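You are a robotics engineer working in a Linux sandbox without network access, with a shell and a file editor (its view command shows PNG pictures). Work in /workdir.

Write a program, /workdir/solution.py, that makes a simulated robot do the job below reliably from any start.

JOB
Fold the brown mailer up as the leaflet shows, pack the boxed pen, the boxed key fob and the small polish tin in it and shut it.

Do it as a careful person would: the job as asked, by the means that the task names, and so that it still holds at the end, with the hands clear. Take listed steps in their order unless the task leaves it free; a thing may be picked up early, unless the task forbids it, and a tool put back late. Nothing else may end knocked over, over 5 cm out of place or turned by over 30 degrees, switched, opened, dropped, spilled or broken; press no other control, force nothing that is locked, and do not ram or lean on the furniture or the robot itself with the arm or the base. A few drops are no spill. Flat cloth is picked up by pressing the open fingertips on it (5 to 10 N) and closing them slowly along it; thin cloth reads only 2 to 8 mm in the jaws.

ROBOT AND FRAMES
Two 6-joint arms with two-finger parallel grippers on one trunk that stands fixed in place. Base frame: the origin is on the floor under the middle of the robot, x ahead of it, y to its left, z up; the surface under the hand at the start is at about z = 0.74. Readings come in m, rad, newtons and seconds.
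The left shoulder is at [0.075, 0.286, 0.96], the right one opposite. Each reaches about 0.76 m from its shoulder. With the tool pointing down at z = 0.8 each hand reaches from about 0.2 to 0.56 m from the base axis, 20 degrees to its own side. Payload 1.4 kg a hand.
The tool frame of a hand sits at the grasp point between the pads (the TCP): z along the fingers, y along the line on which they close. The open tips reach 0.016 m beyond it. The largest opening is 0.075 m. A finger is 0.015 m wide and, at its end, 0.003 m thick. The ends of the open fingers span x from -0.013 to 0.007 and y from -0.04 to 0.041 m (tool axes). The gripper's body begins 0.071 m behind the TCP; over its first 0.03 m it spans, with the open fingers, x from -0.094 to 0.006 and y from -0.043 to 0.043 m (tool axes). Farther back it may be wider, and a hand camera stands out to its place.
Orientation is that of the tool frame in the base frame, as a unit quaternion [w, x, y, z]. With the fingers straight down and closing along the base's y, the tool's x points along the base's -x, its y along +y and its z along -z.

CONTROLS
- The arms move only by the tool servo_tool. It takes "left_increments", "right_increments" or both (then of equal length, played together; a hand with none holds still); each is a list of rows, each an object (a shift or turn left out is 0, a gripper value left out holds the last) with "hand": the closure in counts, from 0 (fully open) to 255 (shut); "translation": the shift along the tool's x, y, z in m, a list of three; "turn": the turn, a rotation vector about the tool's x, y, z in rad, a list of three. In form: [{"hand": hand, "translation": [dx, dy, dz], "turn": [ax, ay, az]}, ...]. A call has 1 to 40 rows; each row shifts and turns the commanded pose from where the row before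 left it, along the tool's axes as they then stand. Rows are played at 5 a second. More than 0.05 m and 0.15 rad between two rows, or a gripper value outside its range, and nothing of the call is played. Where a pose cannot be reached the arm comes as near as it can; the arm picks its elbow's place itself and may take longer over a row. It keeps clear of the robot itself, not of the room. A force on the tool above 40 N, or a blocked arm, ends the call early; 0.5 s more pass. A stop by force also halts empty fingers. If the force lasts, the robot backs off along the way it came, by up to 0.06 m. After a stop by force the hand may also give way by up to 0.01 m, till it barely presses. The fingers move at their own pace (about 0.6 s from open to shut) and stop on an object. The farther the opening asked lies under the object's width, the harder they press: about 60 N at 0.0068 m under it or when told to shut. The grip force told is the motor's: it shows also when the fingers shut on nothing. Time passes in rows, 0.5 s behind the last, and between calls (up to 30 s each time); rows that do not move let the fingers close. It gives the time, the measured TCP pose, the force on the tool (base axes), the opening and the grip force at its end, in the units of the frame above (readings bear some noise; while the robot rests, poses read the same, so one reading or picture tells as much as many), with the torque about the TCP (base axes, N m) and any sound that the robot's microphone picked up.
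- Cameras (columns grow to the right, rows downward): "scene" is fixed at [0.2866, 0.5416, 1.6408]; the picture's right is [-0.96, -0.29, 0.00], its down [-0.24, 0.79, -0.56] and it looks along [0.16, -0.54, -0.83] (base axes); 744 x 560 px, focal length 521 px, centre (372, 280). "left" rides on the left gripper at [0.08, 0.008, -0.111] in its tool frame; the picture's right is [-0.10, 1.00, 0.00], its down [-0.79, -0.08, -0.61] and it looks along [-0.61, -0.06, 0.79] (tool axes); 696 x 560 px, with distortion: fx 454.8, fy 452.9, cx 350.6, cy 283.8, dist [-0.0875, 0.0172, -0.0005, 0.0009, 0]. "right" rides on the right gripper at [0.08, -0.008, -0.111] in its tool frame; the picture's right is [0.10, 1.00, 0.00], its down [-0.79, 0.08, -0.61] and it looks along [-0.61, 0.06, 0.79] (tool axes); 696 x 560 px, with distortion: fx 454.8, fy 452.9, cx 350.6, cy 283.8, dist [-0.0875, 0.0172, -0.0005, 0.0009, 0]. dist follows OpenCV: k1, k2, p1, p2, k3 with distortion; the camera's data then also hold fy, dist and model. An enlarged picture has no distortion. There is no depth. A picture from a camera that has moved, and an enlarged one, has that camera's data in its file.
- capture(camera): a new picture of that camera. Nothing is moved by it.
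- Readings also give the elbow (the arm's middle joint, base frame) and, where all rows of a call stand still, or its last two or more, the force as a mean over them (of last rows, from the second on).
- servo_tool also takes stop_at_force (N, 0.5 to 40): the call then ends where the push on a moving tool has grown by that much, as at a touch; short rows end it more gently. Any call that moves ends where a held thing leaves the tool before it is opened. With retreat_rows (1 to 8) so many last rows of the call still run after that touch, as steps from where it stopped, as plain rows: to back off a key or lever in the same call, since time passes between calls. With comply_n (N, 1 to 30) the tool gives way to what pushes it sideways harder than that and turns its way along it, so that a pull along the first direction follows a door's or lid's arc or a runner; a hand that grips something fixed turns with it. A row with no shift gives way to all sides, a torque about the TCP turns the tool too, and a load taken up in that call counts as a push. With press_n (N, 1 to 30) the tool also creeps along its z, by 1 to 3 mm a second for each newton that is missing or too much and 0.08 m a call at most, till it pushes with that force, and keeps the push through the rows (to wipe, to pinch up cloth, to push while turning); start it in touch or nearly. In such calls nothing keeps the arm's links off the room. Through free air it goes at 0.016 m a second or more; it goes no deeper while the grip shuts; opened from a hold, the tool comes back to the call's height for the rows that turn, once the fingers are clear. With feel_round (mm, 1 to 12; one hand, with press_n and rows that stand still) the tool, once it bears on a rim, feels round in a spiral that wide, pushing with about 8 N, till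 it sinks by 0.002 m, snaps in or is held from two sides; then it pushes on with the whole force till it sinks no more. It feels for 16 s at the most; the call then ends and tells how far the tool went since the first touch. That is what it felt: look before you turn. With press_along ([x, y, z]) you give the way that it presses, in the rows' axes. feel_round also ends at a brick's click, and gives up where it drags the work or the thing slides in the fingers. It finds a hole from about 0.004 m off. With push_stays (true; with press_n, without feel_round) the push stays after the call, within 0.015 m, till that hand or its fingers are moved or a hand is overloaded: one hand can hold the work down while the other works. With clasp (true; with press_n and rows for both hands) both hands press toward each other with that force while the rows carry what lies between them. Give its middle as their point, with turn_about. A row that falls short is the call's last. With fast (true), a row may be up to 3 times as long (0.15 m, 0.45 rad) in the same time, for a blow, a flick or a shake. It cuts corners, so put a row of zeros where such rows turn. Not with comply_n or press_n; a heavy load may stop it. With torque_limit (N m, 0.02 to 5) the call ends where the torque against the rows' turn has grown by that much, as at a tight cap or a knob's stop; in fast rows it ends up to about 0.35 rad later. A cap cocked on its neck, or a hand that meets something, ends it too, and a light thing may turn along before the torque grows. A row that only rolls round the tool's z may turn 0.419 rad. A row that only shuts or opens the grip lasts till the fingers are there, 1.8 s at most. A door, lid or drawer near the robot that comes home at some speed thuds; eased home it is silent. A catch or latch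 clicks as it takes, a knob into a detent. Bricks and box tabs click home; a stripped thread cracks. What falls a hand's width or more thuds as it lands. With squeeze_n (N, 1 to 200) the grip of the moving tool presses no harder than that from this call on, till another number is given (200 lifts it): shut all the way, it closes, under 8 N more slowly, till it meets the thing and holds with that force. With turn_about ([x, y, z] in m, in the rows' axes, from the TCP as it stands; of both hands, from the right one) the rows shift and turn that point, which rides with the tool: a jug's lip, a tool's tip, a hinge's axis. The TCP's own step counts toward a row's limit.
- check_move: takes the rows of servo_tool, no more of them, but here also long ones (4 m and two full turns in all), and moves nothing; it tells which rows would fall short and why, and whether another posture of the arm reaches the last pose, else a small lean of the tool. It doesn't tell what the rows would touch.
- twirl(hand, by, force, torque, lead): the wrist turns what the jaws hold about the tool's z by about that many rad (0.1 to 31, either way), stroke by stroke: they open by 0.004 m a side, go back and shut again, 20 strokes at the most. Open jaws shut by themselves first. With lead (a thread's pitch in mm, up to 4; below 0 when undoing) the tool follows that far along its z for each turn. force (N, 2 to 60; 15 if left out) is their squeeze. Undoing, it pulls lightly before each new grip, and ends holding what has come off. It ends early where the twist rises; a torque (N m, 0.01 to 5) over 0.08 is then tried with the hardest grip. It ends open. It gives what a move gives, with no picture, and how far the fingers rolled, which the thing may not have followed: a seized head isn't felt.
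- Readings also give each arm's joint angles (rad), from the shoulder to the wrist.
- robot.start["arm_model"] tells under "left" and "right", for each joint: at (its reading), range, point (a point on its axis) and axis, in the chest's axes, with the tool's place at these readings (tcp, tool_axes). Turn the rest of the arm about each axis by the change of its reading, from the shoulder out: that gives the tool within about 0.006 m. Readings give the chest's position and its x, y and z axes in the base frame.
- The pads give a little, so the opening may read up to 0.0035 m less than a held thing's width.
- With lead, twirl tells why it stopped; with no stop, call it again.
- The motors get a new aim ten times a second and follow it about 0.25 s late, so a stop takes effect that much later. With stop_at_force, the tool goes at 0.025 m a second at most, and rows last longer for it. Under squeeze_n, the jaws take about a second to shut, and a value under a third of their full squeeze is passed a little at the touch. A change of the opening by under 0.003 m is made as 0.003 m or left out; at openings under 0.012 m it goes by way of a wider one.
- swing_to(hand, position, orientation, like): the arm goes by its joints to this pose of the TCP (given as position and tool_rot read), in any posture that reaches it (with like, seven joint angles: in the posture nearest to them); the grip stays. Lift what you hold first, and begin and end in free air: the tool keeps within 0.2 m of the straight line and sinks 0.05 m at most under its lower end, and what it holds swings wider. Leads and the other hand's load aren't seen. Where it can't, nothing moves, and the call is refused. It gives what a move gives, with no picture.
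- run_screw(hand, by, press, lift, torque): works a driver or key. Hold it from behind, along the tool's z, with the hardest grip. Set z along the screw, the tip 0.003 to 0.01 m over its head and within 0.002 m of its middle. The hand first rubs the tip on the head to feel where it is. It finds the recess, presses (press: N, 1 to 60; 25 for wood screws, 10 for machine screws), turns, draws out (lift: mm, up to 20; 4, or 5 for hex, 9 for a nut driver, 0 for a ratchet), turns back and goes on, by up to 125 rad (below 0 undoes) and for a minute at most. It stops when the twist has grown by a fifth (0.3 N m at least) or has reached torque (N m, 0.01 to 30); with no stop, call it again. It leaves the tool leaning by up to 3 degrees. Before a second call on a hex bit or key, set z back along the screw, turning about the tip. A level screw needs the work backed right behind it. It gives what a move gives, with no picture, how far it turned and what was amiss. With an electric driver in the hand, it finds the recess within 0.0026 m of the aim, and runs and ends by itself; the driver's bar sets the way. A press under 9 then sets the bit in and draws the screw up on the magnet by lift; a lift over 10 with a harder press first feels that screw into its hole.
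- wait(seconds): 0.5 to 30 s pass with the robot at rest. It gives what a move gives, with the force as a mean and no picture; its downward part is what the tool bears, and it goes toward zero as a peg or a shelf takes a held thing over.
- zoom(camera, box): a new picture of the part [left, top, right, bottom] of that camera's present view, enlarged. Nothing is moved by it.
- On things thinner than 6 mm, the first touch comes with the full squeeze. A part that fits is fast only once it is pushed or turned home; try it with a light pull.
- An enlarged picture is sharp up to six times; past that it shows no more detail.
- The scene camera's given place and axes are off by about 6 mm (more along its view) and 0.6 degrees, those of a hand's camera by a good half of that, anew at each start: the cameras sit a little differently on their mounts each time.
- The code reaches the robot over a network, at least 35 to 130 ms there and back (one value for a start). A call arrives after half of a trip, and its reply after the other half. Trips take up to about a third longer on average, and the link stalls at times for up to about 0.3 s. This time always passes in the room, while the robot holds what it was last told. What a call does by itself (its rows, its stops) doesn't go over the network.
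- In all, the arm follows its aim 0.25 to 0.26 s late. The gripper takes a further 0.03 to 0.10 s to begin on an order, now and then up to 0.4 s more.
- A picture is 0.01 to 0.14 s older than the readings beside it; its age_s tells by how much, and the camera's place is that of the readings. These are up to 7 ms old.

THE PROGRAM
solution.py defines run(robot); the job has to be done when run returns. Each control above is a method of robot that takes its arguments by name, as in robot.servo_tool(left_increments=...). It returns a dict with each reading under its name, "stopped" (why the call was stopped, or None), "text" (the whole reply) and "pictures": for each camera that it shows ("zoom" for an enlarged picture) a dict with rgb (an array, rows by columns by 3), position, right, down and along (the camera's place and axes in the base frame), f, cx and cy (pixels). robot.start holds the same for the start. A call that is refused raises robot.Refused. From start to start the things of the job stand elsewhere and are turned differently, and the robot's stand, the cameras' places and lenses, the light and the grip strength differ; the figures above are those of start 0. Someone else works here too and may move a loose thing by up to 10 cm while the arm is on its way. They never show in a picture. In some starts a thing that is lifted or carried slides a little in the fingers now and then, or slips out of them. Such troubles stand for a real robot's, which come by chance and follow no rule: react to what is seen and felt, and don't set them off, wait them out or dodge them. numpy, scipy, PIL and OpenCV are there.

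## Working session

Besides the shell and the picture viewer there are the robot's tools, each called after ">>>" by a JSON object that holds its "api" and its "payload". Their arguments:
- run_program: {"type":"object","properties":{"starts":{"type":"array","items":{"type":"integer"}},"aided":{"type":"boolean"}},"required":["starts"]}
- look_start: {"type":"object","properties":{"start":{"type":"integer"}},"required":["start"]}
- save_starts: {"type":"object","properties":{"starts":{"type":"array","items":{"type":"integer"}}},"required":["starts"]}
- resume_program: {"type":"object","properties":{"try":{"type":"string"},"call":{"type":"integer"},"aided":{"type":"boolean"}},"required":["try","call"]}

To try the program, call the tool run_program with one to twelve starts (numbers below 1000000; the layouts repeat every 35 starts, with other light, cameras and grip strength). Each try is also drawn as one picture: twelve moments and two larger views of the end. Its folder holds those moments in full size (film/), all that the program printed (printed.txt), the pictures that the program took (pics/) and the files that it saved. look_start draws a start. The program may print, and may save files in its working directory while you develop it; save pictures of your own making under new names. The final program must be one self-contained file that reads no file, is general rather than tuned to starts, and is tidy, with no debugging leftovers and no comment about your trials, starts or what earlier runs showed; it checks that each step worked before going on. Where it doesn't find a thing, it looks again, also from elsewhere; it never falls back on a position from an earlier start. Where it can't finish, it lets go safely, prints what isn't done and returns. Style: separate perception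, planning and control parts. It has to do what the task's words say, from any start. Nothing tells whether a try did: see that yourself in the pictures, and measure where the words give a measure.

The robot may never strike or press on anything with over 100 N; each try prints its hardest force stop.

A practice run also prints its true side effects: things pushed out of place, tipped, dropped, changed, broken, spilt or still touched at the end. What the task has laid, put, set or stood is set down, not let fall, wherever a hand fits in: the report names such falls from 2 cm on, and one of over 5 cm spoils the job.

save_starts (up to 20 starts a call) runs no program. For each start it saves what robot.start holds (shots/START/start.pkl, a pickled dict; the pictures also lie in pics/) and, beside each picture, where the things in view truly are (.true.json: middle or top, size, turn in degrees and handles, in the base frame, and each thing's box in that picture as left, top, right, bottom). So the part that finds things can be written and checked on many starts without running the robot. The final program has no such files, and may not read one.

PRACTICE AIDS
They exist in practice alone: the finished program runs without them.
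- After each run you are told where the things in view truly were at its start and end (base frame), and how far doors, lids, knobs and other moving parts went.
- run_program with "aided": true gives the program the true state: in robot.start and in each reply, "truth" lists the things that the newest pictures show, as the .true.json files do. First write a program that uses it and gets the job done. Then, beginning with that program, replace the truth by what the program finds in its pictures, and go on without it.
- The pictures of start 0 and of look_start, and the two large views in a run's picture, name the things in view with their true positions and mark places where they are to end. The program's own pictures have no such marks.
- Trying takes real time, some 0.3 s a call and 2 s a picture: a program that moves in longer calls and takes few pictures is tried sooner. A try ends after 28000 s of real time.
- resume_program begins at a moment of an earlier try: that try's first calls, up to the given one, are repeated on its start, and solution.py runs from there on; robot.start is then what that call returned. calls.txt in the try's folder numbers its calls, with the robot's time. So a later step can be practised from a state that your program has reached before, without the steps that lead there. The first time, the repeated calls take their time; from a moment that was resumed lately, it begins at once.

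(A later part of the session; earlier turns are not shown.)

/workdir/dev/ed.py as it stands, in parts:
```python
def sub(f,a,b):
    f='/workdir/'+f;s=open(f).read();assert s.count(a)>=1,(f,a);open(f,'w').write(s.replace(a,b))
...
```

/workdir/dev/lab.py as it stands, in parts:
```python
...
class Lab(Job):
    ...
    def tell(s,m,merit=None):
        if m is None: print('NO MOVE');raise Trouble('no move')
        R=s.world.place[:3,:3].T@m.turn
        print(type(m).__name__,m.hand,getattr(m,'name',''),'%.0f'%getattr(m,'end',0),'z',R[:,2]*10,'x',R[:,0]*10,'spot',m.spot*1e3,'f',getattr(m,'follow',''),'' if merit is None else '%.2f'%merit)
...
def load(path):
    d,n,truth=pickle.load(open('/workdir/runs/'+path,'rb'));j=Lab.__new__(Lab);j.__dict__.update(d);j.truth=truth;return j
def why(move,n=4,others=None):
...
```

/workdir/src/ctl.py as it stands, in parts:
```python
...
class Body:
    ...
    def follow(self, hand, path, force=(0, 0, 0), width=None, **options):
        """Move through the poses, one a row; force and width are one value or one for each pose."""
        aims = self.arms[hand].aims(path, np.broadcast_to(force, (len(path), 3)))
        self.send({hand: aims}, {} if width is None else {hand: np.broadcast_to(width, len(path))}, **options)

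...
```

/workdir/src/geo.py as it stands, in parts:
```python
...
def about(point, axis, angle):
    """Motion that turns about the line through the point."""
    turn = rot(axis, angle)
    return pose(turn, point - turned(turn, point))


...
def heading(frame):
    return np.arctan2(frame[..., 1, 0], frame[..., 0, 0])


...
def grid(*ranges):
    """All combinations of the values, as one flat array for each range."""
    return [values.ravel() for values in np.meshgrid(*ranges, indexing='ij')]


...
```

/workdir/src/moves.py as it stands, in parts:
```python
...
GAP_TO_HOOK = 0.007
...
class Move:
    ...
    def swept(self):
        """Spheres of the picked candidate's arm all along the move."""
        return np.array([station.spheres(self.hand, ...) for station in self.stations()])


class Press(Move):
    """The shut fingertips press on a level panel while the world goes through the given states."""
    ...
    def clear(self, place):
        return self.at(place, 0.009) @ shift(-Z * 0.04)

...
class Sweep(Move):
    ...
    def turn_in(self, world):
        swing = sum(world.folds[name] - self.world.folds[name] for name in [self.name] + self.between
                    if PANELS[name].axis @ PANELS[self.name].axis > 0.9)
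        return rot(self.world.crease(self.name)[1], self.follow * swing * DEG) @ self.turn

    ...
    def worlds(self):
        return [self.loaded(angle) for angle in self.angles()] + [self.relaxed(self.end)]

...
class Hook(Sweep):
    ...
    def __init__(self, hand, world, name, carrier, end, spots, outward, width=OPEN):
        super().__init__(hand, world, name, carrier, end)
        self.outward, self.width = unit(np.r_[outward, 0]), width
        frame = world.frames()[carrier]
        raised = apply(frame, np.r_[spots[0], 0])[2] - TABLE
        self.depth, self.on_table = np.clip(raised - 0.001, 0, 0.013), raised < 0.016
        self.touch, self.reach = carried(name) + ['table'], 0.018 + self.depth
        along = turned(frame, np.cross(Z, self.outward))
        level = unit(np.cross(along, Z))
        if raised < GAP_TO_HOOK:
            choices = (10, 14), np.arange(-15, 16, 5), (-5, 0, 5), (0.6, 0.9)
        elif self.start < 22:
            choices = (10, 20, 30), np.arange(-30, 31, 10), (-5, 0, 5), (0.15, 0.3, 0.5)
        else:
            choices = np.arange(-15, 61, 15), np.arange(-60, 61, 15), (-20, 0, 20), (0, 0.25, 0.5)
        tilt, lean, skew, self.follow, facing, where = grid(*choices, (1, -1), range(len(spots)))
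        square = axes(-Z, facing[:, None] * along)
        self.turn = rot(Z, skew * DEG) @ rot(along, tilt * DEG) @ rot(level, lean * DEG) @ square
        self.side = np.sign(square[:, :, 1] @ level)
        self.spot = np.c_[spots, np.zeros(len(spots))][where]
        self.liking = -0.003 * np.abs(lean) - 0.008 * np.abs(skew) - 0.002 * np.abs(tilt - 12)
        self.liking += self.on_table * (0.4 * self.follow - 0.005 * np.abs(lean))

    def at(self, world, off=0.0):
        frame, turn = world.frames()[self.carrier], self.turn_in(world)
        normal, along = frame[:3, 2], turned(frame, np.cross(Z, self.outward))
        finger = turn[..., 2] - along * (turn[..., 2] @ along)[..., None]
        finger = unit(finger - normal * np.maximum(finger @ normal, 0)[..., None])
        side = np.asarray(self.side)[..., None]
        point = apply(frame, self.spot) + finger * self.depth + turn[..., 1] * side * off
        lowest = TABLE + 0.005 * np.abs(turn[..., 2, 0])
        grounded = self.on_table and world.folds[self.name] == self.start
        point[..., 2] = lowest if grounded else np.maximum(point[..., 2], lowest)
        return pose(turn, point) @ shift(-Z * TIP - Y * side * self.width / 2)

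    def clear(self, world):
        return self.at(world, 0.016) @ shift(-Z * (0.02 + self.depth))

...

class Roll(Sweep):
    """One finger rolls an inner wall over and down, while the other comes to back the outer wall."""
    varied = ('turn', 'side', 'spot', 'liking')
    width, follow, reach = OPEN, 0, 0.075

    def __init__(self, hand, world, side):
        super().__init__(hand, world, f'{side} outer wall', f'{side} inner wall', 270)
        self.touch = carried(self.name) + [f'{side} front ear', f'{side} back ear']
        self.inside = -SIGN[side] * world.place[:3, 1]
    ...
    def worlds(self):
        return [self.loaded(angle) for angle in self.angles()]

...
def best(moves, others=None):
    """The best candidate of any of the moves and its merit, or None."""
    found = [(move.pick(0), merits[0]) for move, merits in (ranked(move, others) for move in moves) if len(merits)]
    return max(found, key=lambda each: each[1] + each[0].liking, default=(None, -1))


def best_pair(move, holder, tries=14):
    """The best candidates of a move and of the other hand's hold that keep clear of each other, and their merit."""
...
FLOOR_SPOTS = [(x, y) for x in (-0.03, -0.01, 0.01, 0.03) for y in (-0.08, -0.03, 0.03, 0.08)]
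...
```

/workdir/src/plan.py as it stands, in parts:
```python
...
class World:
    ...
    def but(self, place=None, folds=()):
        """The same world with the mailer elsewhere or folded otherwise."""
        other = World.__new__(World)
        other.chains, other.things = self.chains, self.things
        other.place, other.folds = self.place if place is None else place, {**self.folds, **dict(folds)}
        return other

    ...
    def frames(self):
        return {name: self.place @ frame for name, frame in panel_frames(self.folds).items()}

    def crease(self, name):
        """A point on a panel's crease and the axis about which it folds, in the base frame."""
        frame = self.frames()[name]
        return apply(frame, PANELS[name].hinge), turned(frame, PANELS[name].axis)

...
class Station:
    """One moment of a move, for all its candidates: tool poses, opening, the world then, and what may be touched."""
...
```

```bash
cd /workdir; cat dev/lab.py solution.py src/see.py last.sh dev/ed.py
```

```text
import sys,pickle,traceback,functools,time
sys.path.insert(0,'/workdir/src');sys.path.insert(0,'/workdir/dev')
from job import *
np.set_printoptions(precision=1,suppress=True,linewidth=220)
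SHORT={n:''.join(w[0] for w in n.split()).upper()+('g' if 'wing' in n else '') for n in PANELS}
JOBS=[];MID={n:np.r_[(p.outline.max(0)+p.outline.min(0))/2,CARD/2] for n,p in PANELS.items()}
class Spy:
    "counts calls and keeps the truth"
    def __init__(s,robot,n=0,truth=None):
        s.robot=robot;s.n=n;s.truth=truth or {};s.start=robot.start;s.Refused=robot.Refused;s.note(robot.start)
    def note(s,r):
        s.clock=r.get('clock',s.__dict__.get('clock',0));s.fresh=set()
        for t in r.get('truth') or []: k=t['name'].replace('brown mailer ','');s.truth[k]=t;s.fresh.add(k)
        hid=[n for n in PANELS if n not in s.fresh and n!='floor' and s.fresh&set(carried(n))]
        if hid and 'brown mailer' in s.fresh:
            m=s.truth['brown mailer'];P=pose(rot(Z,(m['yaw']+90)*DEG),np.array(m['centre'])-[0,0,CARD/2]);F={n:s.truth.get(n,{}).get('now',0) for n in PANELS}
            def f(x):
                fr=panel_frames({**F,**dict(zip(hid,x))})
                return np.r_[np.ravel([apply(P@fr[n],MID[n])-s.truth[n]['centre'] for n in s.fresh&PANELS.keys()])*1e3,(x-[F[n] for n in hid])*.01]
            for n,a in zip(hid,least_squares(f,[F[n]+1. for n in hid]).x): s.truth.setdefault(n,{})['now']=a
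    def __getattr__(s,name):
        def f(**kw):
            s.n+=1;r=getattr(s.robot,name)(**kw);s.note(r);s.last=r
            if r.get('sound'): print('   sound',s.n,r['sound'])
            return r
        return f
class Lab(Job):
    @property
    def spy(s): return s.body.robot
    def tplace(s):
        t=s.spy.truth['brown mailer'];return on_table(*t['centre'][:2],(t['yaw']+90)*DEG)
    def state(s):
        t=s.spy.truth;m=t['brown mailer']
        return '(%.3f %.3f %.3f y%d t%d) '%(*m['centre'],m['yaw']+90,m['tilt'])+' '.join('%s%s%.0f'%(SHORT[n],'=' if n in s.spy.fresh else '~',t[n]['now']) for n in PANELS if n in t and abs(t[n]['now'])>1.5)
    def note(s,tag,move=None):
        e=''
        if move is not None:
            a=s.arms[move.hand];e=s.world.place[:3,:3].T@(apply(a.tool,Z*TIP)-apply(a.goal,Z*TIP))*1e3
        print(' ',tag,s.spy.n,'%.0fs'%s.spy.clock,e,s.state())
    def sync(s,cam='scene'):
        if cam: s.body.look(cam)
        if cam!='scene': s.body.look('scene')
        t=s.spy.truth
        for n in PANELS:
            if n in t: s.world.folds[n]=t[n]['now']
        P=s.tplace();D=inv(s.world.place)@P@s.fix
        if np.abs(D[:2,3]).max()>.0015 or abs(heading(D))>1.1*DEG: s.world.place=P@s.fix
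        if 'order board' in t:
            b=t['order board'];s.world.things['board']=Slab.block(on_table(*b['centre'][:2],b['yaw']*DEG),.13,.25,.036)
    def begin(s):
        JOBS.append(s)
        v=View(s.spy.start['pictures']['scene']);s.world.place=M=find_blank(v)[0]
        s.world.things['leaflet']=backdrop(s.world)
        for h in HANDS: s.park(h)
        s.world.place=s.tplace();s.fix=np.eye(4)
        Pc=apply(inv(v.T)@M,[.09,0,0]);c=v.px(Pc);r=v.f[0]*.28/Pc[2]
        v=s.body.zoom('scene',np.clip([c[0]-r*1.33,c[1]-r,c[0]+r*1.33,c[1]+r],0,[v.w,v.h,v.w,v.h]))
        s.sync()
        for h in HANDS: s.calibrate(h)
        s.sync();print(s.spy.truth.keys()-PANELS.keys())
    def save(s,name):
        spy=s.spy;s.body.robot=None;pickle.dump((s.__dict__,spy.n,spy.truth),open(f'ck_{name}.pkl','wb'));s.body.robot=spy;print('CK',name,spy.n)
    def tell(s,m,merit=None):
        if m is None: print('NO MOVE');raise Trouble('no move')
        R=s.world.place[:3,:3].T@m.turn
        print(type(m).__name__,m.hand,getattr(m,'name',''),'%.0f'%getattr(m,'end',0),'z',R[:,2]*10,'x',R[:,0]*10,'spot',m.spot*1e3,'f',getattr(m,'follow',''),'' if merit is None else '%.2f'%merit)
def restore(robot,path,cls=Lab):
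    d,n,truth=pickle.load(open('/workdir/runs/'+path,'rb'));j=cls.__new__(cls);j.__dict__.update(d);j.body.robot=Spy(robot,n,truth);JOBS.append(j);return j
def quiet(f):
    @functools.wraps(f)
    def g(robot):
        out=sys.stdout;sys.stdout=open('log.txt','w',buffering=1);t=time.time()
        try: f(robot)
        except Exception as e:
            for j in JOBS[-1:]: j.save('fail')
            print(''.join(traceback.format_exception(e)[-4:])[-900:]);out.write('EXC '+repr(e)[:200]+'\n')
        finally: print('real %.0f'%(time.time()-t));sys.stdout=out
    return g
def load(path):
    d,n,truth=pickle.load(open('/workdir/runs/'+path,'rb'));j=Lab.__new__(Lab);j.__dict__.update(d);j.truth=truth;return j
def why(move,n=4,others=None):
    "the limiting item of the best candidates"
    h=move.hand;st=move.stations();ch=st[0].world.chains[h];sol=[ch.solve(s.tools) for s in st];mg=np.min([m for q,m in sol],0)
    me=rate(h,st,others);print('cands',len(mg),'reachable',(mg>.05).sum(),'ok',(me>GOOD_ENOUGH).sum())
    for k in np.argsort(-np.where(mg>.05,2+me,mg))[:n]:
        items=[]
        for i,s in enumerate(st):
            sp=s.spheres(h,k);spared=DEPTHS>TIP-s.reach
            for name,sl in {**s.world.slabs(),'stand':STAND}.items():
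                d=sl.distance(sp)+(spared if name in s.touch else 0)-RADII+(name=='stand')*(DEPTHS<-.5);items.append((d.min(),i,name,DEPTHS[d.argmin()]))
            d=sp[:,2]-TABLE-RADII+(spared if 'table' in s.touch else 0);items.append((d.min(),i,'table',DEPTHS[d.argmin()]))
        R=st[0].world.place[:3,:3].T@st[0].tools[k][:3,:3];w=min(items)
        print('  merit %.2f margin %.2f z'%(me[k],mg[k]),R[:,2]*10,'x',R[:,0]*10,'%.4f st%d %s depth %.3f'%w)
import sys; sys.path.insert(0,'/workdir/dev')
from lab import *
@quiet
def run(robot):
    j=restore(robot,'034_start17/ck_fail.pkl');w=j.world;b=j.body
    j.sync();h='right';a=j.arms[h]
    for tilt,lean,skew,P,D in ((6,0,0,4,8),(6,6,6,4,8),(12,6,6,4,8),(6,6,6,3,12),(6,-6,-6,4,8),(20,6,6,4,8),(6,6,6,5.5,10)):
        j.sync(None)
        m=wall_moves(w.but(folds={'front wall':0}),'front wall',150)[1][0].pick(0);m.preload=P;m.follow=.8;m.spot=np.array([-.1315,-.075,0])
        R=rot(Z,-skew*DEG)@rot(Y,-tilt*DEG)@rot(X,-lean*DEG)@axes(-Z,Y)
        m.turn=w.place[:3,:3]@R;m.side=np.sign(-R[0,1])
        def err(): return w.place[:3,:3].T@(apply(a.tool,Z*TIP)-apply(a.goal,Z*TIP))*1e3
        def raw(): return (apply(a.chain.tool(a.motors+FLEX*a.weight(a.motors)),[0,m.side*OPEN/2,TIP])[2]-TABLE)*1e3
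        near,there=shift(-Z*.002)@m.at(m.world,.008),shift(-Z*.002)@m.at(m.world)
        b.go(h,shift(Z*.015)@near,width=OPEN);b.go(h,shift(Z*.006)@near);b.settle(h)
        b.go(h,near,step=.003);b.bear(h,-2*Z);z=[raw()]
        b.go(h,there,step=.003,force=-1*Z);b.bear(h,m.push(0)-1*Z);z+=[raw()];e=err()
        b.bear(h,m.push(0)-D*Z);z+=[raw()];b.bear(h,m.push(0)-1.5*Z);z+=[raw()];out=[]
        for angs in ((2,4),(6,8),(10,12)):
            b.follow(h,[m.at(m.loaded(x)) for x in angs],[m.push(x) for x in angs]);f=j.spy.truth['front wall']['now'];out+=[(f,round(float(raw()-70*np.sin(f*DEG)),1))]
            if err()[0]>8: break
        print((tilt,lean,skew,P,D),e,np.array(z),out,j.spy.truth['brown mailer']['yaw'])
        b.bear(h,np.zeros(3));b.go(h,shift(Z*.01)@m.at(m.loaded(12),.02))
    j.save('e')
from box import *
import sys; sys.path.insert(0,'/workdir/dev')
from vis import View, mount as camera_mount
#!/bin/bash
d=$(ls -d /workdir/runs/* | tail -1); echo $d; cat $d/log.txt
def sub(f,a,b):
    f='/workdir/'+f;s=open(f).read();assert s.count(a)>=1,(f,a);open(f,'w').write(s.replace(a,b))
def between(f,a,b,new):
    f='/workdir/'+f;s=open(f).read();i=s.index(a);k=s.index(b,i) if b else len(s);open(f,'w').write(s[:i]+new+s[k:])
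```

```bash
cd /workdir; cat dev/vis.py; cat dev/feas.py dev/dry.py dev/mont.py; ls runs | tail -15; ls start0/pics; ls runs/032_start17 runs/032_start17/film
```

```text
import numpy as np,cv2
from kin import *
from model import *
FLAT_P,FLAT_N=flat_edges()
class View:
    def __init__(s,pic):
        s.T=pose(np.linalg.svd(np.c_[pic['right'],pic['down'],pic['along']])[0]@np.linalg.svd(np.c_[pic['right'],pic['down'],pic['along']])[2],pic['position'])
        s.f=np.array([pic['f'],pic.get('fy',pic['f'])]);s.c=np.array([pic['cx'],pic['cy']])-.5
        rgb=np.ascontiguousarray(pic['rgb'])
        s.valid=np.ones(rgb.shape[:2],np.uint8)
        if pic.get('dist') is not None and np.any(pic['dist']):
            K=np.array([[s.f[0],0,s.c[0]],[0,s.f[1],s.c[1]],[0,0,1]])
            rgb=cv2.undistort(rgb,K,np.asarray(pic['dist'],float))
        s.rgb=rgb;s.h,s.w=rgb.shape[:2]
        x=cv2.GaussianBlur(rgb.astype(np.float32),(0,0),.8);s.x=x
        s.F=x[...,0]-x[...,2]
        g=cv2.GaussianBlur(x,(0,0),1.2)
        dark=((g.max(2)<110)&(g[...,0]-g[...,2]<.16*g.max(2)+4)).astype(np.uint8)
        s.dark=cv2.morphologyEx(dark,cv2.MORPH_OPEN,np.ones((9,9),np.uint8))
        s.hidden=cv2.dilate(s.dark,np.ones((11,11),np.uint8))
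        s.hidden[:3]=s.hidden[-3:]=1;s.hidden[:,:3]=s.hidden[:,-3:]=1
    def px(s,Pc): return Pc[...,:2]/np.maximum(Pc[...,2:],1e-3)*s.f+s.c
    def at(s,img,p,border=0):
        p=np.asarray(p,np.float32);sh=p.shape[:-1]
        if p.ndim==2: p=p[None]
        o=cv2.remap(img,p[...,0].copy(),p[...,1].copy(),cv2.INTER_LINEAR,borderMode=cv2.BORDER_CONSTANT,borderValue=border)
        return o.reshape(sh+img.shape[2:])
def small(x): return pose(rot(x[3:6]),x[:3])
def fit_flat(v,C,coarse=True,ranges=(14,9,6,4,3,3),sig=(.012,.08)):
    """C: camera pose in the blank's frame; returns the refined pose, information, rms, count"""
    C0=C.copy()
    if coarse:
        Fb=cv2.GaussianBlur(np.where(v.dark>0,0,v.F).astype(np.float32),(0,0),4);ok=1-cv2.dilate(v.dark,np.ones((21,21),np.uint8))
        gx=np.clip(cv2.Sobel(Fb,cv2.CV_32F,1,0)/8,-5,5)*ok;gy=np.clip(cv2.Sobel(Fb,cv2.CV_32F,0,1)/8,-5,5)*ok
        best=(-1e9,C)
        sh=np.arange(-72,73,4);S=np.stack(np.meshgrid(sh,sh),-1).reshape(-1,1,2)
        for roll in np.radians([-6,-4,-2,0,2,4,6]):
            Cr=C0@pose(rz(roll));Pc=app(inv(Cr),FLAT_P);p=v.px(Pc);n=v.px(app(inv(Cr),FLAT_P+FLAT_N*1e-3))-p
            k=(Pc[:,2]>.03)&(p[:,0]>-40)&(p[:,0]<v.w+40)&(p[:,1]>-40)&(p[:,1]<v.h+40)
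            p=p[k];n=n[k]/np.linalg.norm(n[k],axis=1)[:,None]
            sc=-(v.at(gx,p+S)*n[:,0]+v.at(gy,p+S)*n[:,1]).sum(1);i=sc.argmax()
            if sc[i]>best[0]: best=(sc[i],Cr@pose(rot([S[i,0,1]/v.f[1],-S[i,0,0]/v.f[0],0])))
        C=best[1]
    W0=np.diag([1/sig[0]**2]*3+[1/sig[1]**2]*3)
    tang=np.c_[-FLAT_N[:,1],FLAT_N[:,0],FLAT_N[:,2]]
    for rg in ranges:
        Pc=app(inv(C),FLAT_P);p=v.px(Pc);t=v.px(app(inv(C),FLAT_P+tang*1e-3))-p
        n=np.c_[t[:,1],-t[:,0]];n/=np.linalg.norm(n,axis=1)[:,None]+1e-9
        n*=np.sign(((v.px(app(inv(C),FLAT_P+FLAT_N*1e-3))-p)*n).sum(1))[:,None]
        k=(Pc[:,2]>.03)&(v.at(v.hidden,p,1)==0)
        if k.sum()<12: return C,np.zeros((6,6)),9,0,0
        Pc=Pc[k];p=p[k];n=n[k]
        d=np.arange(-rg-1,rg+1.01,.5);q=p[:,None]+d[None,:,None]*n[:,None]
        f=v.at(v.F,q);g=(f[:,:-4]-f[:,4:])*(v.at(v.hidden,q,1)[:,2:-2]==0);d=d[2:-2]
        i=np.clip((g*np.exp(-.5*(d/(rg*1.2))**2)).argmax(1),1,len(d)-2);r=np.arange(len(i))
        a,b,c=g[r,i-1],g[r,i],g[r,i+1];off=d[i]+.5*np.clip(.5*(a-c)/np.minimum(a-2*b+c,-1e-6),-1,1)
        good=b>8
        z=Pc[:,2];J3=np.c_[n[:,0]*v.f[0]/z,n[:,1]*v.f[1]/z,-(n[:,0]*v.f[0]*Pc[:,0]+n[:,1]*v.f[1]*Pc[:,1])/z**2]
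        J=np.c_[-J3,np.cross(J3,Pc)]
        D=inv(C0)@C;x0=np.r_[D[:3,3],rotvec(D[:3,:3])];x=np.zeros(6)
        for it in range(6):
            e=off-J@x;w=good/(1+(e/max(rg/4,.7))**2)**2/max(rg/3,1)**2/2
            Hh=J.T@(J*w[:,None]);x=np.linalg.solve(Hh+W0,J.T@(w*off)-W0@x0)
        C=C@small(x)
    e=off-J@x;inl=good&(np.abs(e)<1.5)
    return C,Hh,float(np.sqrt(np.mean(e[inl]**2))) if inl.any() else 9,int(inl.sum()),inl.mean()
def draw_flat(v,C):
    im=v.rgb.copy();Pc=app(inv(C),FLAT_P)
    for p in v.px(Pc[Pc[:,2]>.02]): cv2.circle(im,tuple(int(round(a*8)) for a in np.clip(p,-9e3,9e3)),10,(0,255,255),-1,cv2.LINE_AA,3)
    return im
def mount(h):
    g=1 if h=='left' else -1
    z=unit([-.6092,-.0595*g,.7908]);x=unit([-.0975*g,.9952,0])
    return pose(frame(z,x=x),[.0805,.0078*g,-.111])
APEX=np.array([.0068,.0388,.0145])
def find_tips(views,h):
    """pixel places of the two open fingertips"""
    v=views[0];g=np.mean([w.x.max(2) for w in views],0);out=[]
    for s in(-1,1):
        p=v.px(app(inv(mount(h)),APEX*[1,s,1])).round().astype(int)
        roi=g[p[1]-40:p[1]+110,p[0]-70:p[0]+70]
        body=np.median(roi[120:145,70+s*30-5:70+s*30+5]);bg=np.median(roi[:12])
        if bg<body*1.4: return None
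        m=(roi<(body+bg)/2).astype(np.uint8);m=cv2.morphologyEx(m,cv2.MORPH_OPEN,np.ones((3,3),np.uint8))
        n,lab=cv2.connectedComponents(m);k=lab[135,70+s*30]
        if k==0: return None
        m=lab==k;top=np.nonzero(m.any(1))[0][0]
        if top<3: return None
        x0=int(np.nonzero(m[top:top+3])[1].mean())
        if not 12<x0<128: return None
        sub=roi[top-3:top+6,x0-11:x0+12];bg=np.median(roi[max(top-7,0):top-2,x0-11:x0+12]);body=roi[top+5:top+9,x0-3:x0+4].min()
        a=np.clip((bg-sub)/(bg-body)*1.3-.15,0,1);wd=a.sum(1)
        cum=np.r_[0,np.cumsum(wd)];y=np.interp(12,cum,np.arange(len(cum)))-.5-2.3
        if not 25<cum[-1]<90: return None
        r=int(round(y+2));x=(a[max(r-1,0):r+2].sum(0)*np.arange(23)).sum()/a[max(r-1,0):r+2].sum()
        out.append([p[0]-70+x0-11+x,p[1]-40+top-3+y])
    return np.array(out)
def fit_mount(v,tips,h):
    X=mount(h);P=APEX*[[1,-1,1],[1,1,1]];sg=np.r_[[.003]*3,[.005]*3];x=np.zeros(6)
    f=lambda x:(v.px(app(inv(X@small(x*sg)),P))-tips).ravel()/.5
    for _ in range(3):
        e=f(x);J=np.array([(f(x+1e-3*d)-e)/1e-3 for d in np.eye(6)]).T
        x=x-np.linalg.solve(J.T@J+np.eye(6),J.T@e+x)
    return X@small(x*sg)
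def plane_pose(x,y,yaw): return pose(rz(yaw),[x,y,TABLE])
def find_blank(v,C=None):
    """search the table top for the flat blank; returns its pose"""
    C=v.T if C is None else C
    s=.005;X,Y=np.meshgrid(np.arange(-.15,1.05,s),np.arange(-.55,.95,s),indexing='ij')
    p=v.px(app(inv(C),np.stack([X,Y,0*X+TABLE+TH],-1)))
    x=v.at(cv2.GaussianBlur(v.x,(0,0),1.),p);c=(x[...,0]-x[...,2])/(x.sum(2)+30)
    ok=(x.sum(2)>120)
    n=150;best=(-1e9,)
    gx=np.clip(cv2.Sobel(c,cv2.CV_32F,0,1),-.2,.2);gy=np.clip(cv2.Sobel(c,cv2.CV_32F,1,0),-.2,.2)
    ok=cv2.erode(ok.astype(np.uint8),np.ones((3,3)));gx=cv2.GaussianBlur(gx*ok,(0,0),1);gy=cv2.GaussianBlur(gy*ok,(0,0),1)
    for a in np.radians(np.arange(-90,91,2.)):
        R=rz(a);P=np.round(FLAT_P@R.T/s).astype(int)+n//2;N=FLAT_N@R.T
        tx=np.zeros((n,n),np.float32);ty=tx.copy();np.add.at(tx,(P[:,0],P[:,1]),-N[:,0]);np.add.at(ty,(P[:,0],P[:,1]),-N[:,1])
        sc=cv2.matchTemplate(gx,tx,cv2.TM_CCORR)+cv2.matchTemplate(gy,ty,cv2.TM_CCORR);i,j=np.unravel_index(sc.argmax(),sc.shape)
        if sc[i,j]>best[0]: best=(sc[i,j],plane_pose(X[i+n//2,0],Y[0,j+n//2],a))
    return best[1],best[0]
import sys;sys.path.insert(0,'/workdir/dev')
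from lab import *
from multiprocessing import Pool
W={'back wall':85,'front wall':85}
E={**W,**{f'{s} {e} ear':85 for s in HANDS for e in('back','front')}}
def side(s,a,b=0): return {f'{s} outer wall':a,f'{s} wall top':b,f'{s} inner wall':b}
STEPS={'Bs':({},lambda w:wall_moves(w,'back wall',154)),'Bh':({'back wall':4},lambda w:wall_moves(w,'back wall',154)),'Bd':({'back wall':35},lambda w:wall_moves(w,'back wall',154)),
'Fs':({'back wall':85},lambda w:wall_moves(w,'front wall',154)),'Fh':({'back wall':85,'front wall':15},lambda w:wall_moves(w,'front wall',154)),'Fd':({'back wall':85,'front wall':46},lambda w:wall_moves(w,'front wall',154)),
**{s[0].upper()+e[0]:(W,lambda w,n=f'{s} {e} ear':ear_moves(w,n,150)) for s in HANDS for e in('back','front')}}
for s,base in(('right',E),('left',{**E,**side('right',90,90)})):
    n=f'{s} outer wall';k=s[0].upper()
    STEPS[k+'s']=(base,lambda w,n=n:wall_moves(w,n,150));STEPS[k+'h']=({**base,n:8},lambda w,n=n:wall_moves(w,n,150))
    STEPS[k+'r']=({**base,**side(s,47,15)},lambda w,s=s:[(Roll(s,w,s),FLOOR_SPOTS)])
def cell(a):
    (x,y,yaw),keys,pair=a;out=[]
    for k in keys:
        w=World();w.place=on_table(x,y,yaw*DEG);w.folds.update(STEPS[k][0])
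        if pair: out.append(max(best_pair(m,Press(OTHER[m.hand],m.worlds(),sp))[2] for m,sp in STEPS[k][1](w)))
        else: out.append(best([m for m,sp in STEPS[k][1](w)])[1])
    return out
if __name__=='__main__':
    keys=sys.argv[1].split(',') if sys.argv[1]!='all' else list(STEPS);xs,ys,yaws=map(eval,sys.argv[2:5]);pair=len(sys.argv)>5
    cells=[(x,y,a) for y in ys for a in yaws for x in xs];print(' '*15+' '.join(keys))
    with Pool(2) as p:
        for c,o in zip(cells,p.imap(cell,[(c,keys,pair) for c in cells])): print('%.2f %.2f %3d  '%c,' '.join(' .' if v<0 else '%2d'%int(v*10) for v in o),flush=True)
"runs solution.run against an ideal robot, to catch errors before a real try"
import sys,os,numpy as np,pickle;sys.path.insert(0,'/workdir');sys.path.insert(0,'/workdir/dev')
os.makedirs('/tmp/dry',exist_ok=True);os.chdir('/tmp/dry')
import lab;from lab import *
class R:
    start={};Refused=KeyError
def send(s,aims,widths=(),**o):
    s.robot.n+=1;s.robot.clock+=.5+.2*len(next(iter(aims.values())))
    for h in aims:
        a=s.arms[h]
        if h in dict(widths): a.opening=a.width=dict(widths)[h][-1]
        m=min(a.chain.solve(a.goal)[1],1)
        if m<0: print('UNREACH',h,m)
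Body.send=send;Arm.tool=property(lambda s:s.goal);Body.look=lambda s,c:None;Body.drive=lambda s,*a,**k:{}
Lab.sync=lambda s,*a,**k:None;Lab.note=lambda s,*a,**k:None
import solution;solution.run(R());print(open('log.txt').read()[-int(sys.argv[1]) if len(sys.argv)>1 else -2500:])
import sys,glob
from PIL import Image,ImageDraw
# usage: mont.py out cols width files...
out,cols,w=sys.argv[1],int(sys.argv[2]),int(sys.argv[3]); fs=sys.argv[4:]
ims=[Image.open(f).convert('RGB') for f in fs]; h=int(w*ims[0].size[1]/ims[0].size[0])
W=Image.new('RGB',(cols*w,((len(ims)+cols-1)//cols)*h))
for k,i in enumerate(ims):
    i=i.resize((w,h),Image.LANCZOS); ImageDraw.Draw(i).text((3,3),fs[k].split('/')[-1][:-4],fill=(255,255,0)); W.paste(i,((k%cols)*w,(k//cols)*h))
W.save(out)
027_start17
028_start17
029_start17
030_start17
031_start17
032_start17
033_start17
034_start17
035_start17
036_start17
037_start17
038_start17
039_start17
040_start17
041_start17
000_left.json
000_left.png
000_right.json
000_right.png
000_scene.json
000_scene.png
runs/032_start17:
calls.txt
ck_b30.pkl
film
film.png
log.txt
pics
printed.txt
solution.py

runs/032_start17/film:
00_119s.png
01_126s.png
02_141s.png
03_145s.png
04_162s.png
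05_180s.png
06_190s.png
07_208s.png
08_232s.png
09_240s.png
10_269s.png
11_282s.png
```

View /workdir/start0/pics/000_scene.png

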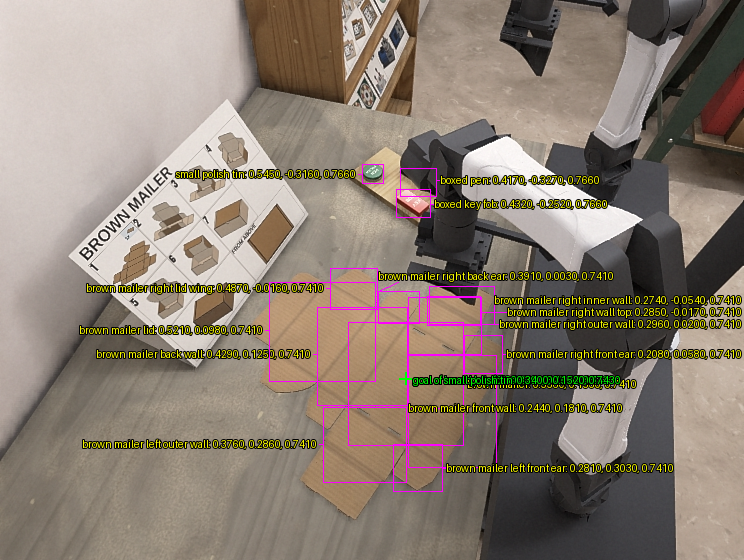

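```bash
cd /workdir; cat runs/032_start17/log.txt | cut -c1-150; python3 - <<'E'
import sys;sys.path.insert(0,'dev')
from ed import *
sub('src/moves.py',"""        if raised < GAP_TO_HOOK:
            choices = (10, 14), np.arange(-15, 16, 5), (-5, 0, 5), (0.6, 0.9)
        elif self.start < 22:
            choices = (10, 20, 30), np.arange(-30, 31, 10), (-5, 0, 5), (0.15, 0.3, 0.5)
        else:
            choices = np.arange(-15, 61, 15), np.arange(-60, 61, 15), (-20, 0, 20), (0, 0.25, 0.5)
        tilt, lean, skew, self.follow, facing, where = grid(*choices, (1, -1), range(len(spots)))
""","""        tilt, lean, skew, self.follow, facing, where = grid(*self.choices(raised), (1, -1), range(len(spots)))
""")
sub('src/moves.py',"""    def at(self, world, off=0.0):
        frame, turn = world.frames()[self.carrier], self.turn_in(world)
""","""    def choices(self, raised):
        \"\"\"Tilts under the edge, leans along it, skews, and shares of the panel's turn that the hand may follow.\"\"\"
        if raised < GAP_TO_HOOK:
            return (10, 14), np.arange(-15, 16, 5), (-5, 0, 5), (0.6, 0.9)
        if self.start < 22:
            return (10, 20, 30), np.arange(-30, 31, 10), (-5, 0, 5), (0.15, 0.3, 0.5)
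        return np.arange(-15, 61, 15), np.arange(-60, 61, 15), (-20, 0, 20), (0, 0.25, 0.5)

    def at(self, world, off=0.0):
        frame, turn = world.frames()[self.carrier], self.turn_in(world)
""")
sub('src/moves.py',"""class Roll(Sweep):""","""class Rock(Push):
    \"\"\"Pressing on the raised lid rocks the blank on its back crease, so that its front comes off the table.\"\"\"

    def __init__(self, hand, world):
        spots = [(x, y * SIGN[hand]) for x in (0.16, 0.18) for y in (0.02, 0.06)]
        super().__init__(hand, world, 'back wall', 'lid', world.folds['back wall'] - 17, spots)

    def loaded(self, angle):
        return rocked(self.world, self.start - angle)

    def relaxed(self, angle, share=1):
        return self.loaded(angle + share * (self.start - angle))

    def push(self, angle):
        return np.zeros(3)


def rocked(world, angle):
    point, axis = world.crease('back wall')
    return world.but(about(point, axis, -angle * DEG) @ world.place)


class Prop(Hook):
    \"\"\"A finger goes under the front wall while the blank is rocked, and bears it when the floor is pressed down.\"\"\"
    preload = 1

    def __init__(self, hand, rock):
        spots = [(-0.1315, y * SIGN[hand]) for y in (0.04, 0.075)]
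        super().__init__(hand, rock.world.but(folds={'front wall': 27}), 'front wall', 'front wall', 42, spots, (-1, 0))
        self.depth, self.reach, self.lifted = 0.018, 0.036, rock.loaded(rock.end)
        self.liking = self.liking + 0.8 * self.turn[:, :, 2] @ self.world.place[:3, 0]

    def choices(self, raised):
        return np.arange(25, 51, 5), np.arange(-30, 31, 10), (-20, -10, 0, 10, 20), (0,)

    def bent(self, angle):
        return 1

    def stations(self):
        return super().stations() + [Station(tools, self.width, self.lifted, self.touch, self.reach)
                                     for tools in (self.at(self.world), self.clear(self.world))]


class Roll(Sweep):""")
E
cat > /tmp/t.py <<'E'
import sys;sys.path.insert(0,'/workdir/dev')
from lab import *
j=load('032_start17/ck_b30.pkl');w=j.world;print(w.place[:3,3],heading(w.place)/DEG,{k:v for k,v in w.folds.items() if v})
for a in HANDS:
    r,q=best([Rock(a,w)]);j.tell(r,q)
    p=Prop(OTHER[a],r);why(p)
    p,q=best([p],r.swept());j.tell(p,q)
    m,h,q=best_pair(Prop(OTHER[a],r),Press(a,p.worlds(),[(x,y) for x,y in FLOOR_SPOTS if abs(x)<.02]));j.tell(m);j.tell(h,q)
E
python3 /tmp/t.py
```

```text
Press right  0 z [ 1.6  1.5 -9.8] x [-6.2  7.8  0.2] spot [-10.  30.   3.] f  1.23
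Hook left back wall 30 z [-1.  -2.2 -9.7] x [-3.6  9.2 -1.7] spot [234.5 119.5   0. ] f 0.9 
  in 63 138s [1.7 0.8 1.6] (0.366 0.132 0.741 y17 t0) 
  stage 64 141s [-0.2  0.8 -2. ] (0.366 0.132 0.741 y17 t0) BW=26 L=12 LLWg=10
  off 66 145s [-2.2  1.4 -1. ] (0.366 0.132 0.741 y17 t0) BW=5
Press right  0 z [ 2.8  5.4 -7.9] x [-4.1 -6.8 -6.1] spot [-30.  30.   3.] f  0.79
Hook left back wall 90 z [ 0.3 -5.2 -8.5] x [-3.7  7.9 -4.9] spot [234.5 119.5   0. ] f 0.5 
  in 83 168s [5.7 2.5 1.6] (0.366 0.132 0.741 y17 t0) BW=4
  stage 84 170s [ 2.4  2.2 -0.3] (0.366 0.132 0.741 y17 t0) BW=30 L=11 LLWg=7
  stage 85 174s [2.9 3.5 0.2] (0.366 0.132 0.741 y17 t0) BW=57 L=11 LLWg=8
  stage 86 176s [1.8 4.4 1.6] (0.366 0.132 0.741 y17 t0) BW=83 L=10 LLWg=8
  off 88 180s [-1.6  3.3 -0.3] (0.366 0.132 0.741 y17 t0) BW=29
Press right  0 z [ 1.6  1.5 -9.8] x [-7.7 -6.1 -2.2] spot [   0. -140.    3.] f  
Press left  0 z [  0.   0. -10.] x [-9.5  3.   0. ] spot [  0. 140.   3.] f  
CK b30 107
Press right  0 z [ 3.   3.  -9.1] x [-3.6 -8.4 -4. ] spot [-30.  30.   3.] f  0.71
Hook left back wall 90 z [-0.9 -3.7 -9.2] x [ 2.5 -9.1  3.4] spot [234.5 119.5   0. ] f 0.15 
  in 118 229s [-0.7  2.1 -4. ] (0.404 0.140 0.741 y15 t0) BW=30
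  stage 119 232s [-0.5  3.8 -2.6] (0.404 0.140 0.741 y15 t0) BW=64 L=3 LLWg=6
  stage 120 236s [ 1.9  5.4 -3.1] (0.404 0.140 0.741 y15 t0) BW=89 L=5 LLWg=9
  off 122 239s [-0.8  0.7 -0.6] (0.404 0.140 0.741 y15 t0) BW=37
Press right  0 z [ 3.   3.  -9.1] x [-5.9  8.1  0.7] spot [ -20. -165.    3.] f  0.48
Hook left back wall 154 z [-0.  -7.3 -6.8] x [-3.4  6.4 -6.9] spot [234.5 119.5   0. ] f 0.0 
  in 136 265s [-1.   3.3 -3.9] (0.404 0.140 0.742 y15 t0) BW=38
  stage 137 269s [ 1.7  2.2 -1.5] (0.403 0.140 0.743 y15 t1) BW~38 L=4 LLWg=6
  stage 138 272s [2.4 2.8 0.1] (0.396 0.140 0.742 y17 t0) BW~38 L=5 LLWg=5
  stage 139 276s [5.7 0.5 2.6] (0.396 0.140 0.742 y17 t0) BW~38 L=26 LLWg=13 RBE=-6
  settled 141 278s [ 4.7  0.5 -0.1] (0.396 0.140 0.742 y17 t0) BW~38 L=27 LLWg=13 RBE=-8
  off 143 282s [1.  2.4 2.6] (0.396 0.140 0.742 y17 t0) BW~75 L=11
  File "solution.py", line 8, in run
    j.crease('back wall',wall_moves,80,85);j.save('back')
    ~~~~~~~~^^^^^^^^^^^^^^^^^^^^^^^^^^^^^^
  File "/workdir/src/job.py", line 136, in crease
    move = self.brace(moves(self.world, name, peak))
  File "/workdir/src/job.py", line 123, in brace
    raise Trouble(f'no way to fold the {options[0][0].name}')
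geo.Trouble: no way to fold the back wall

real 166
[0.4 0.1 0.7] 14.999999999999998 {'back wall': 29.0, 'lid': -0.1, 'tuck flap': -0.2, 'left lid wing': 1.0, 'left wall top': 0.1, 'right lid wing': -0.1, 'right wall top': 0.1}
Rock left back wall 12 z [ 3.  -0.8 -9.5] x [-0.3 10.  -0.9] spot [160.  20.   3.] f 0.0 0.91
cands 840 reachable 503 ok 203
  merit 0.78 margin 0.67 z [ 5.7 -0.  -8.2] x [ -0. -10.   0.] 0.0145 st0 front wall depth -0.023
  merit 0.76 margin 0.72 z [ 6.5  2.3 -7.2] x [ 0.5 -9.6 -2.6] 0.0139 st0 front wall depth -0.023
  merit 0.76 margin 0.76 z [ 5.6  1.7 -8.1] x [ 1.  -9.8 -1.4] 0.0139 st0 right front ear depth -0.023
  merit 0.74 margin 0.59 z [ 5.2 -0.9 -8.5] x [ 0.9 -9.8  1.5] 0.0134 st4 front wall depth -0.023
Prop right front wall 42 z [ 5.7 -0.  -8.2] x [ -0. -10.   0.] spot [-131.5  -75.     0. ] f 0 0.78
Prop right front wall 42 z [ 5.7 -0.  -8.2] x [ -0. -10.   0.] spot [-131.5  -75.     0. ] f 0 
Press left  0 z [  0.   0. -10.] x [-7.1 -7.   0. ] spot [ 10. -80.   3.] f  1.33
Rock right back wall 12 z [ 7.   4.  -5.9] x [-1.8 -7.  -6.9] spot [160. -20.   3.] f 0.0 0.82
cands 840 reachable 359 ok 88
  merit 0.77 margin 0.79 z [ 5.6  1.6 -8.1] x [1.6 9.4 3. ] 0.0142 st0 front wall depth -0.023
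  merit 0.74 margin 0.70 z [ 5.2  0.9 -8.5] x [0.9 9.8 1.5] 0.0134 st4 front wall depth -0.023
  merit 0.74 margin 0.60 z [ 5.2 -0.1 -8.5] x [2.6 9.6 1.5] 0.0132 st4 front wall depth -0.023
  merit 0.73 margin 0.60 z [ 5.   0.  -8.7] x [ 0. 10.  0.] 0.0131 st4 front wall depth -0.023
Prop left front wall 42 z [ 5.7 -0.  -8.2] x [ 0. 10. -0.] spot [-131.5   40.     0. ] f 0 0.72
Prop left front wall 42 z [ 5.7 -0.  -8.2] x [ 0. 10. -0.] spot [-131.5   40.     0. ] f 0 
Press right  0 z [ 3.   3.  -9.1] x [-7.5 -5.1 -4.2] spot [ 10. -30.   3.] f  1.19
```

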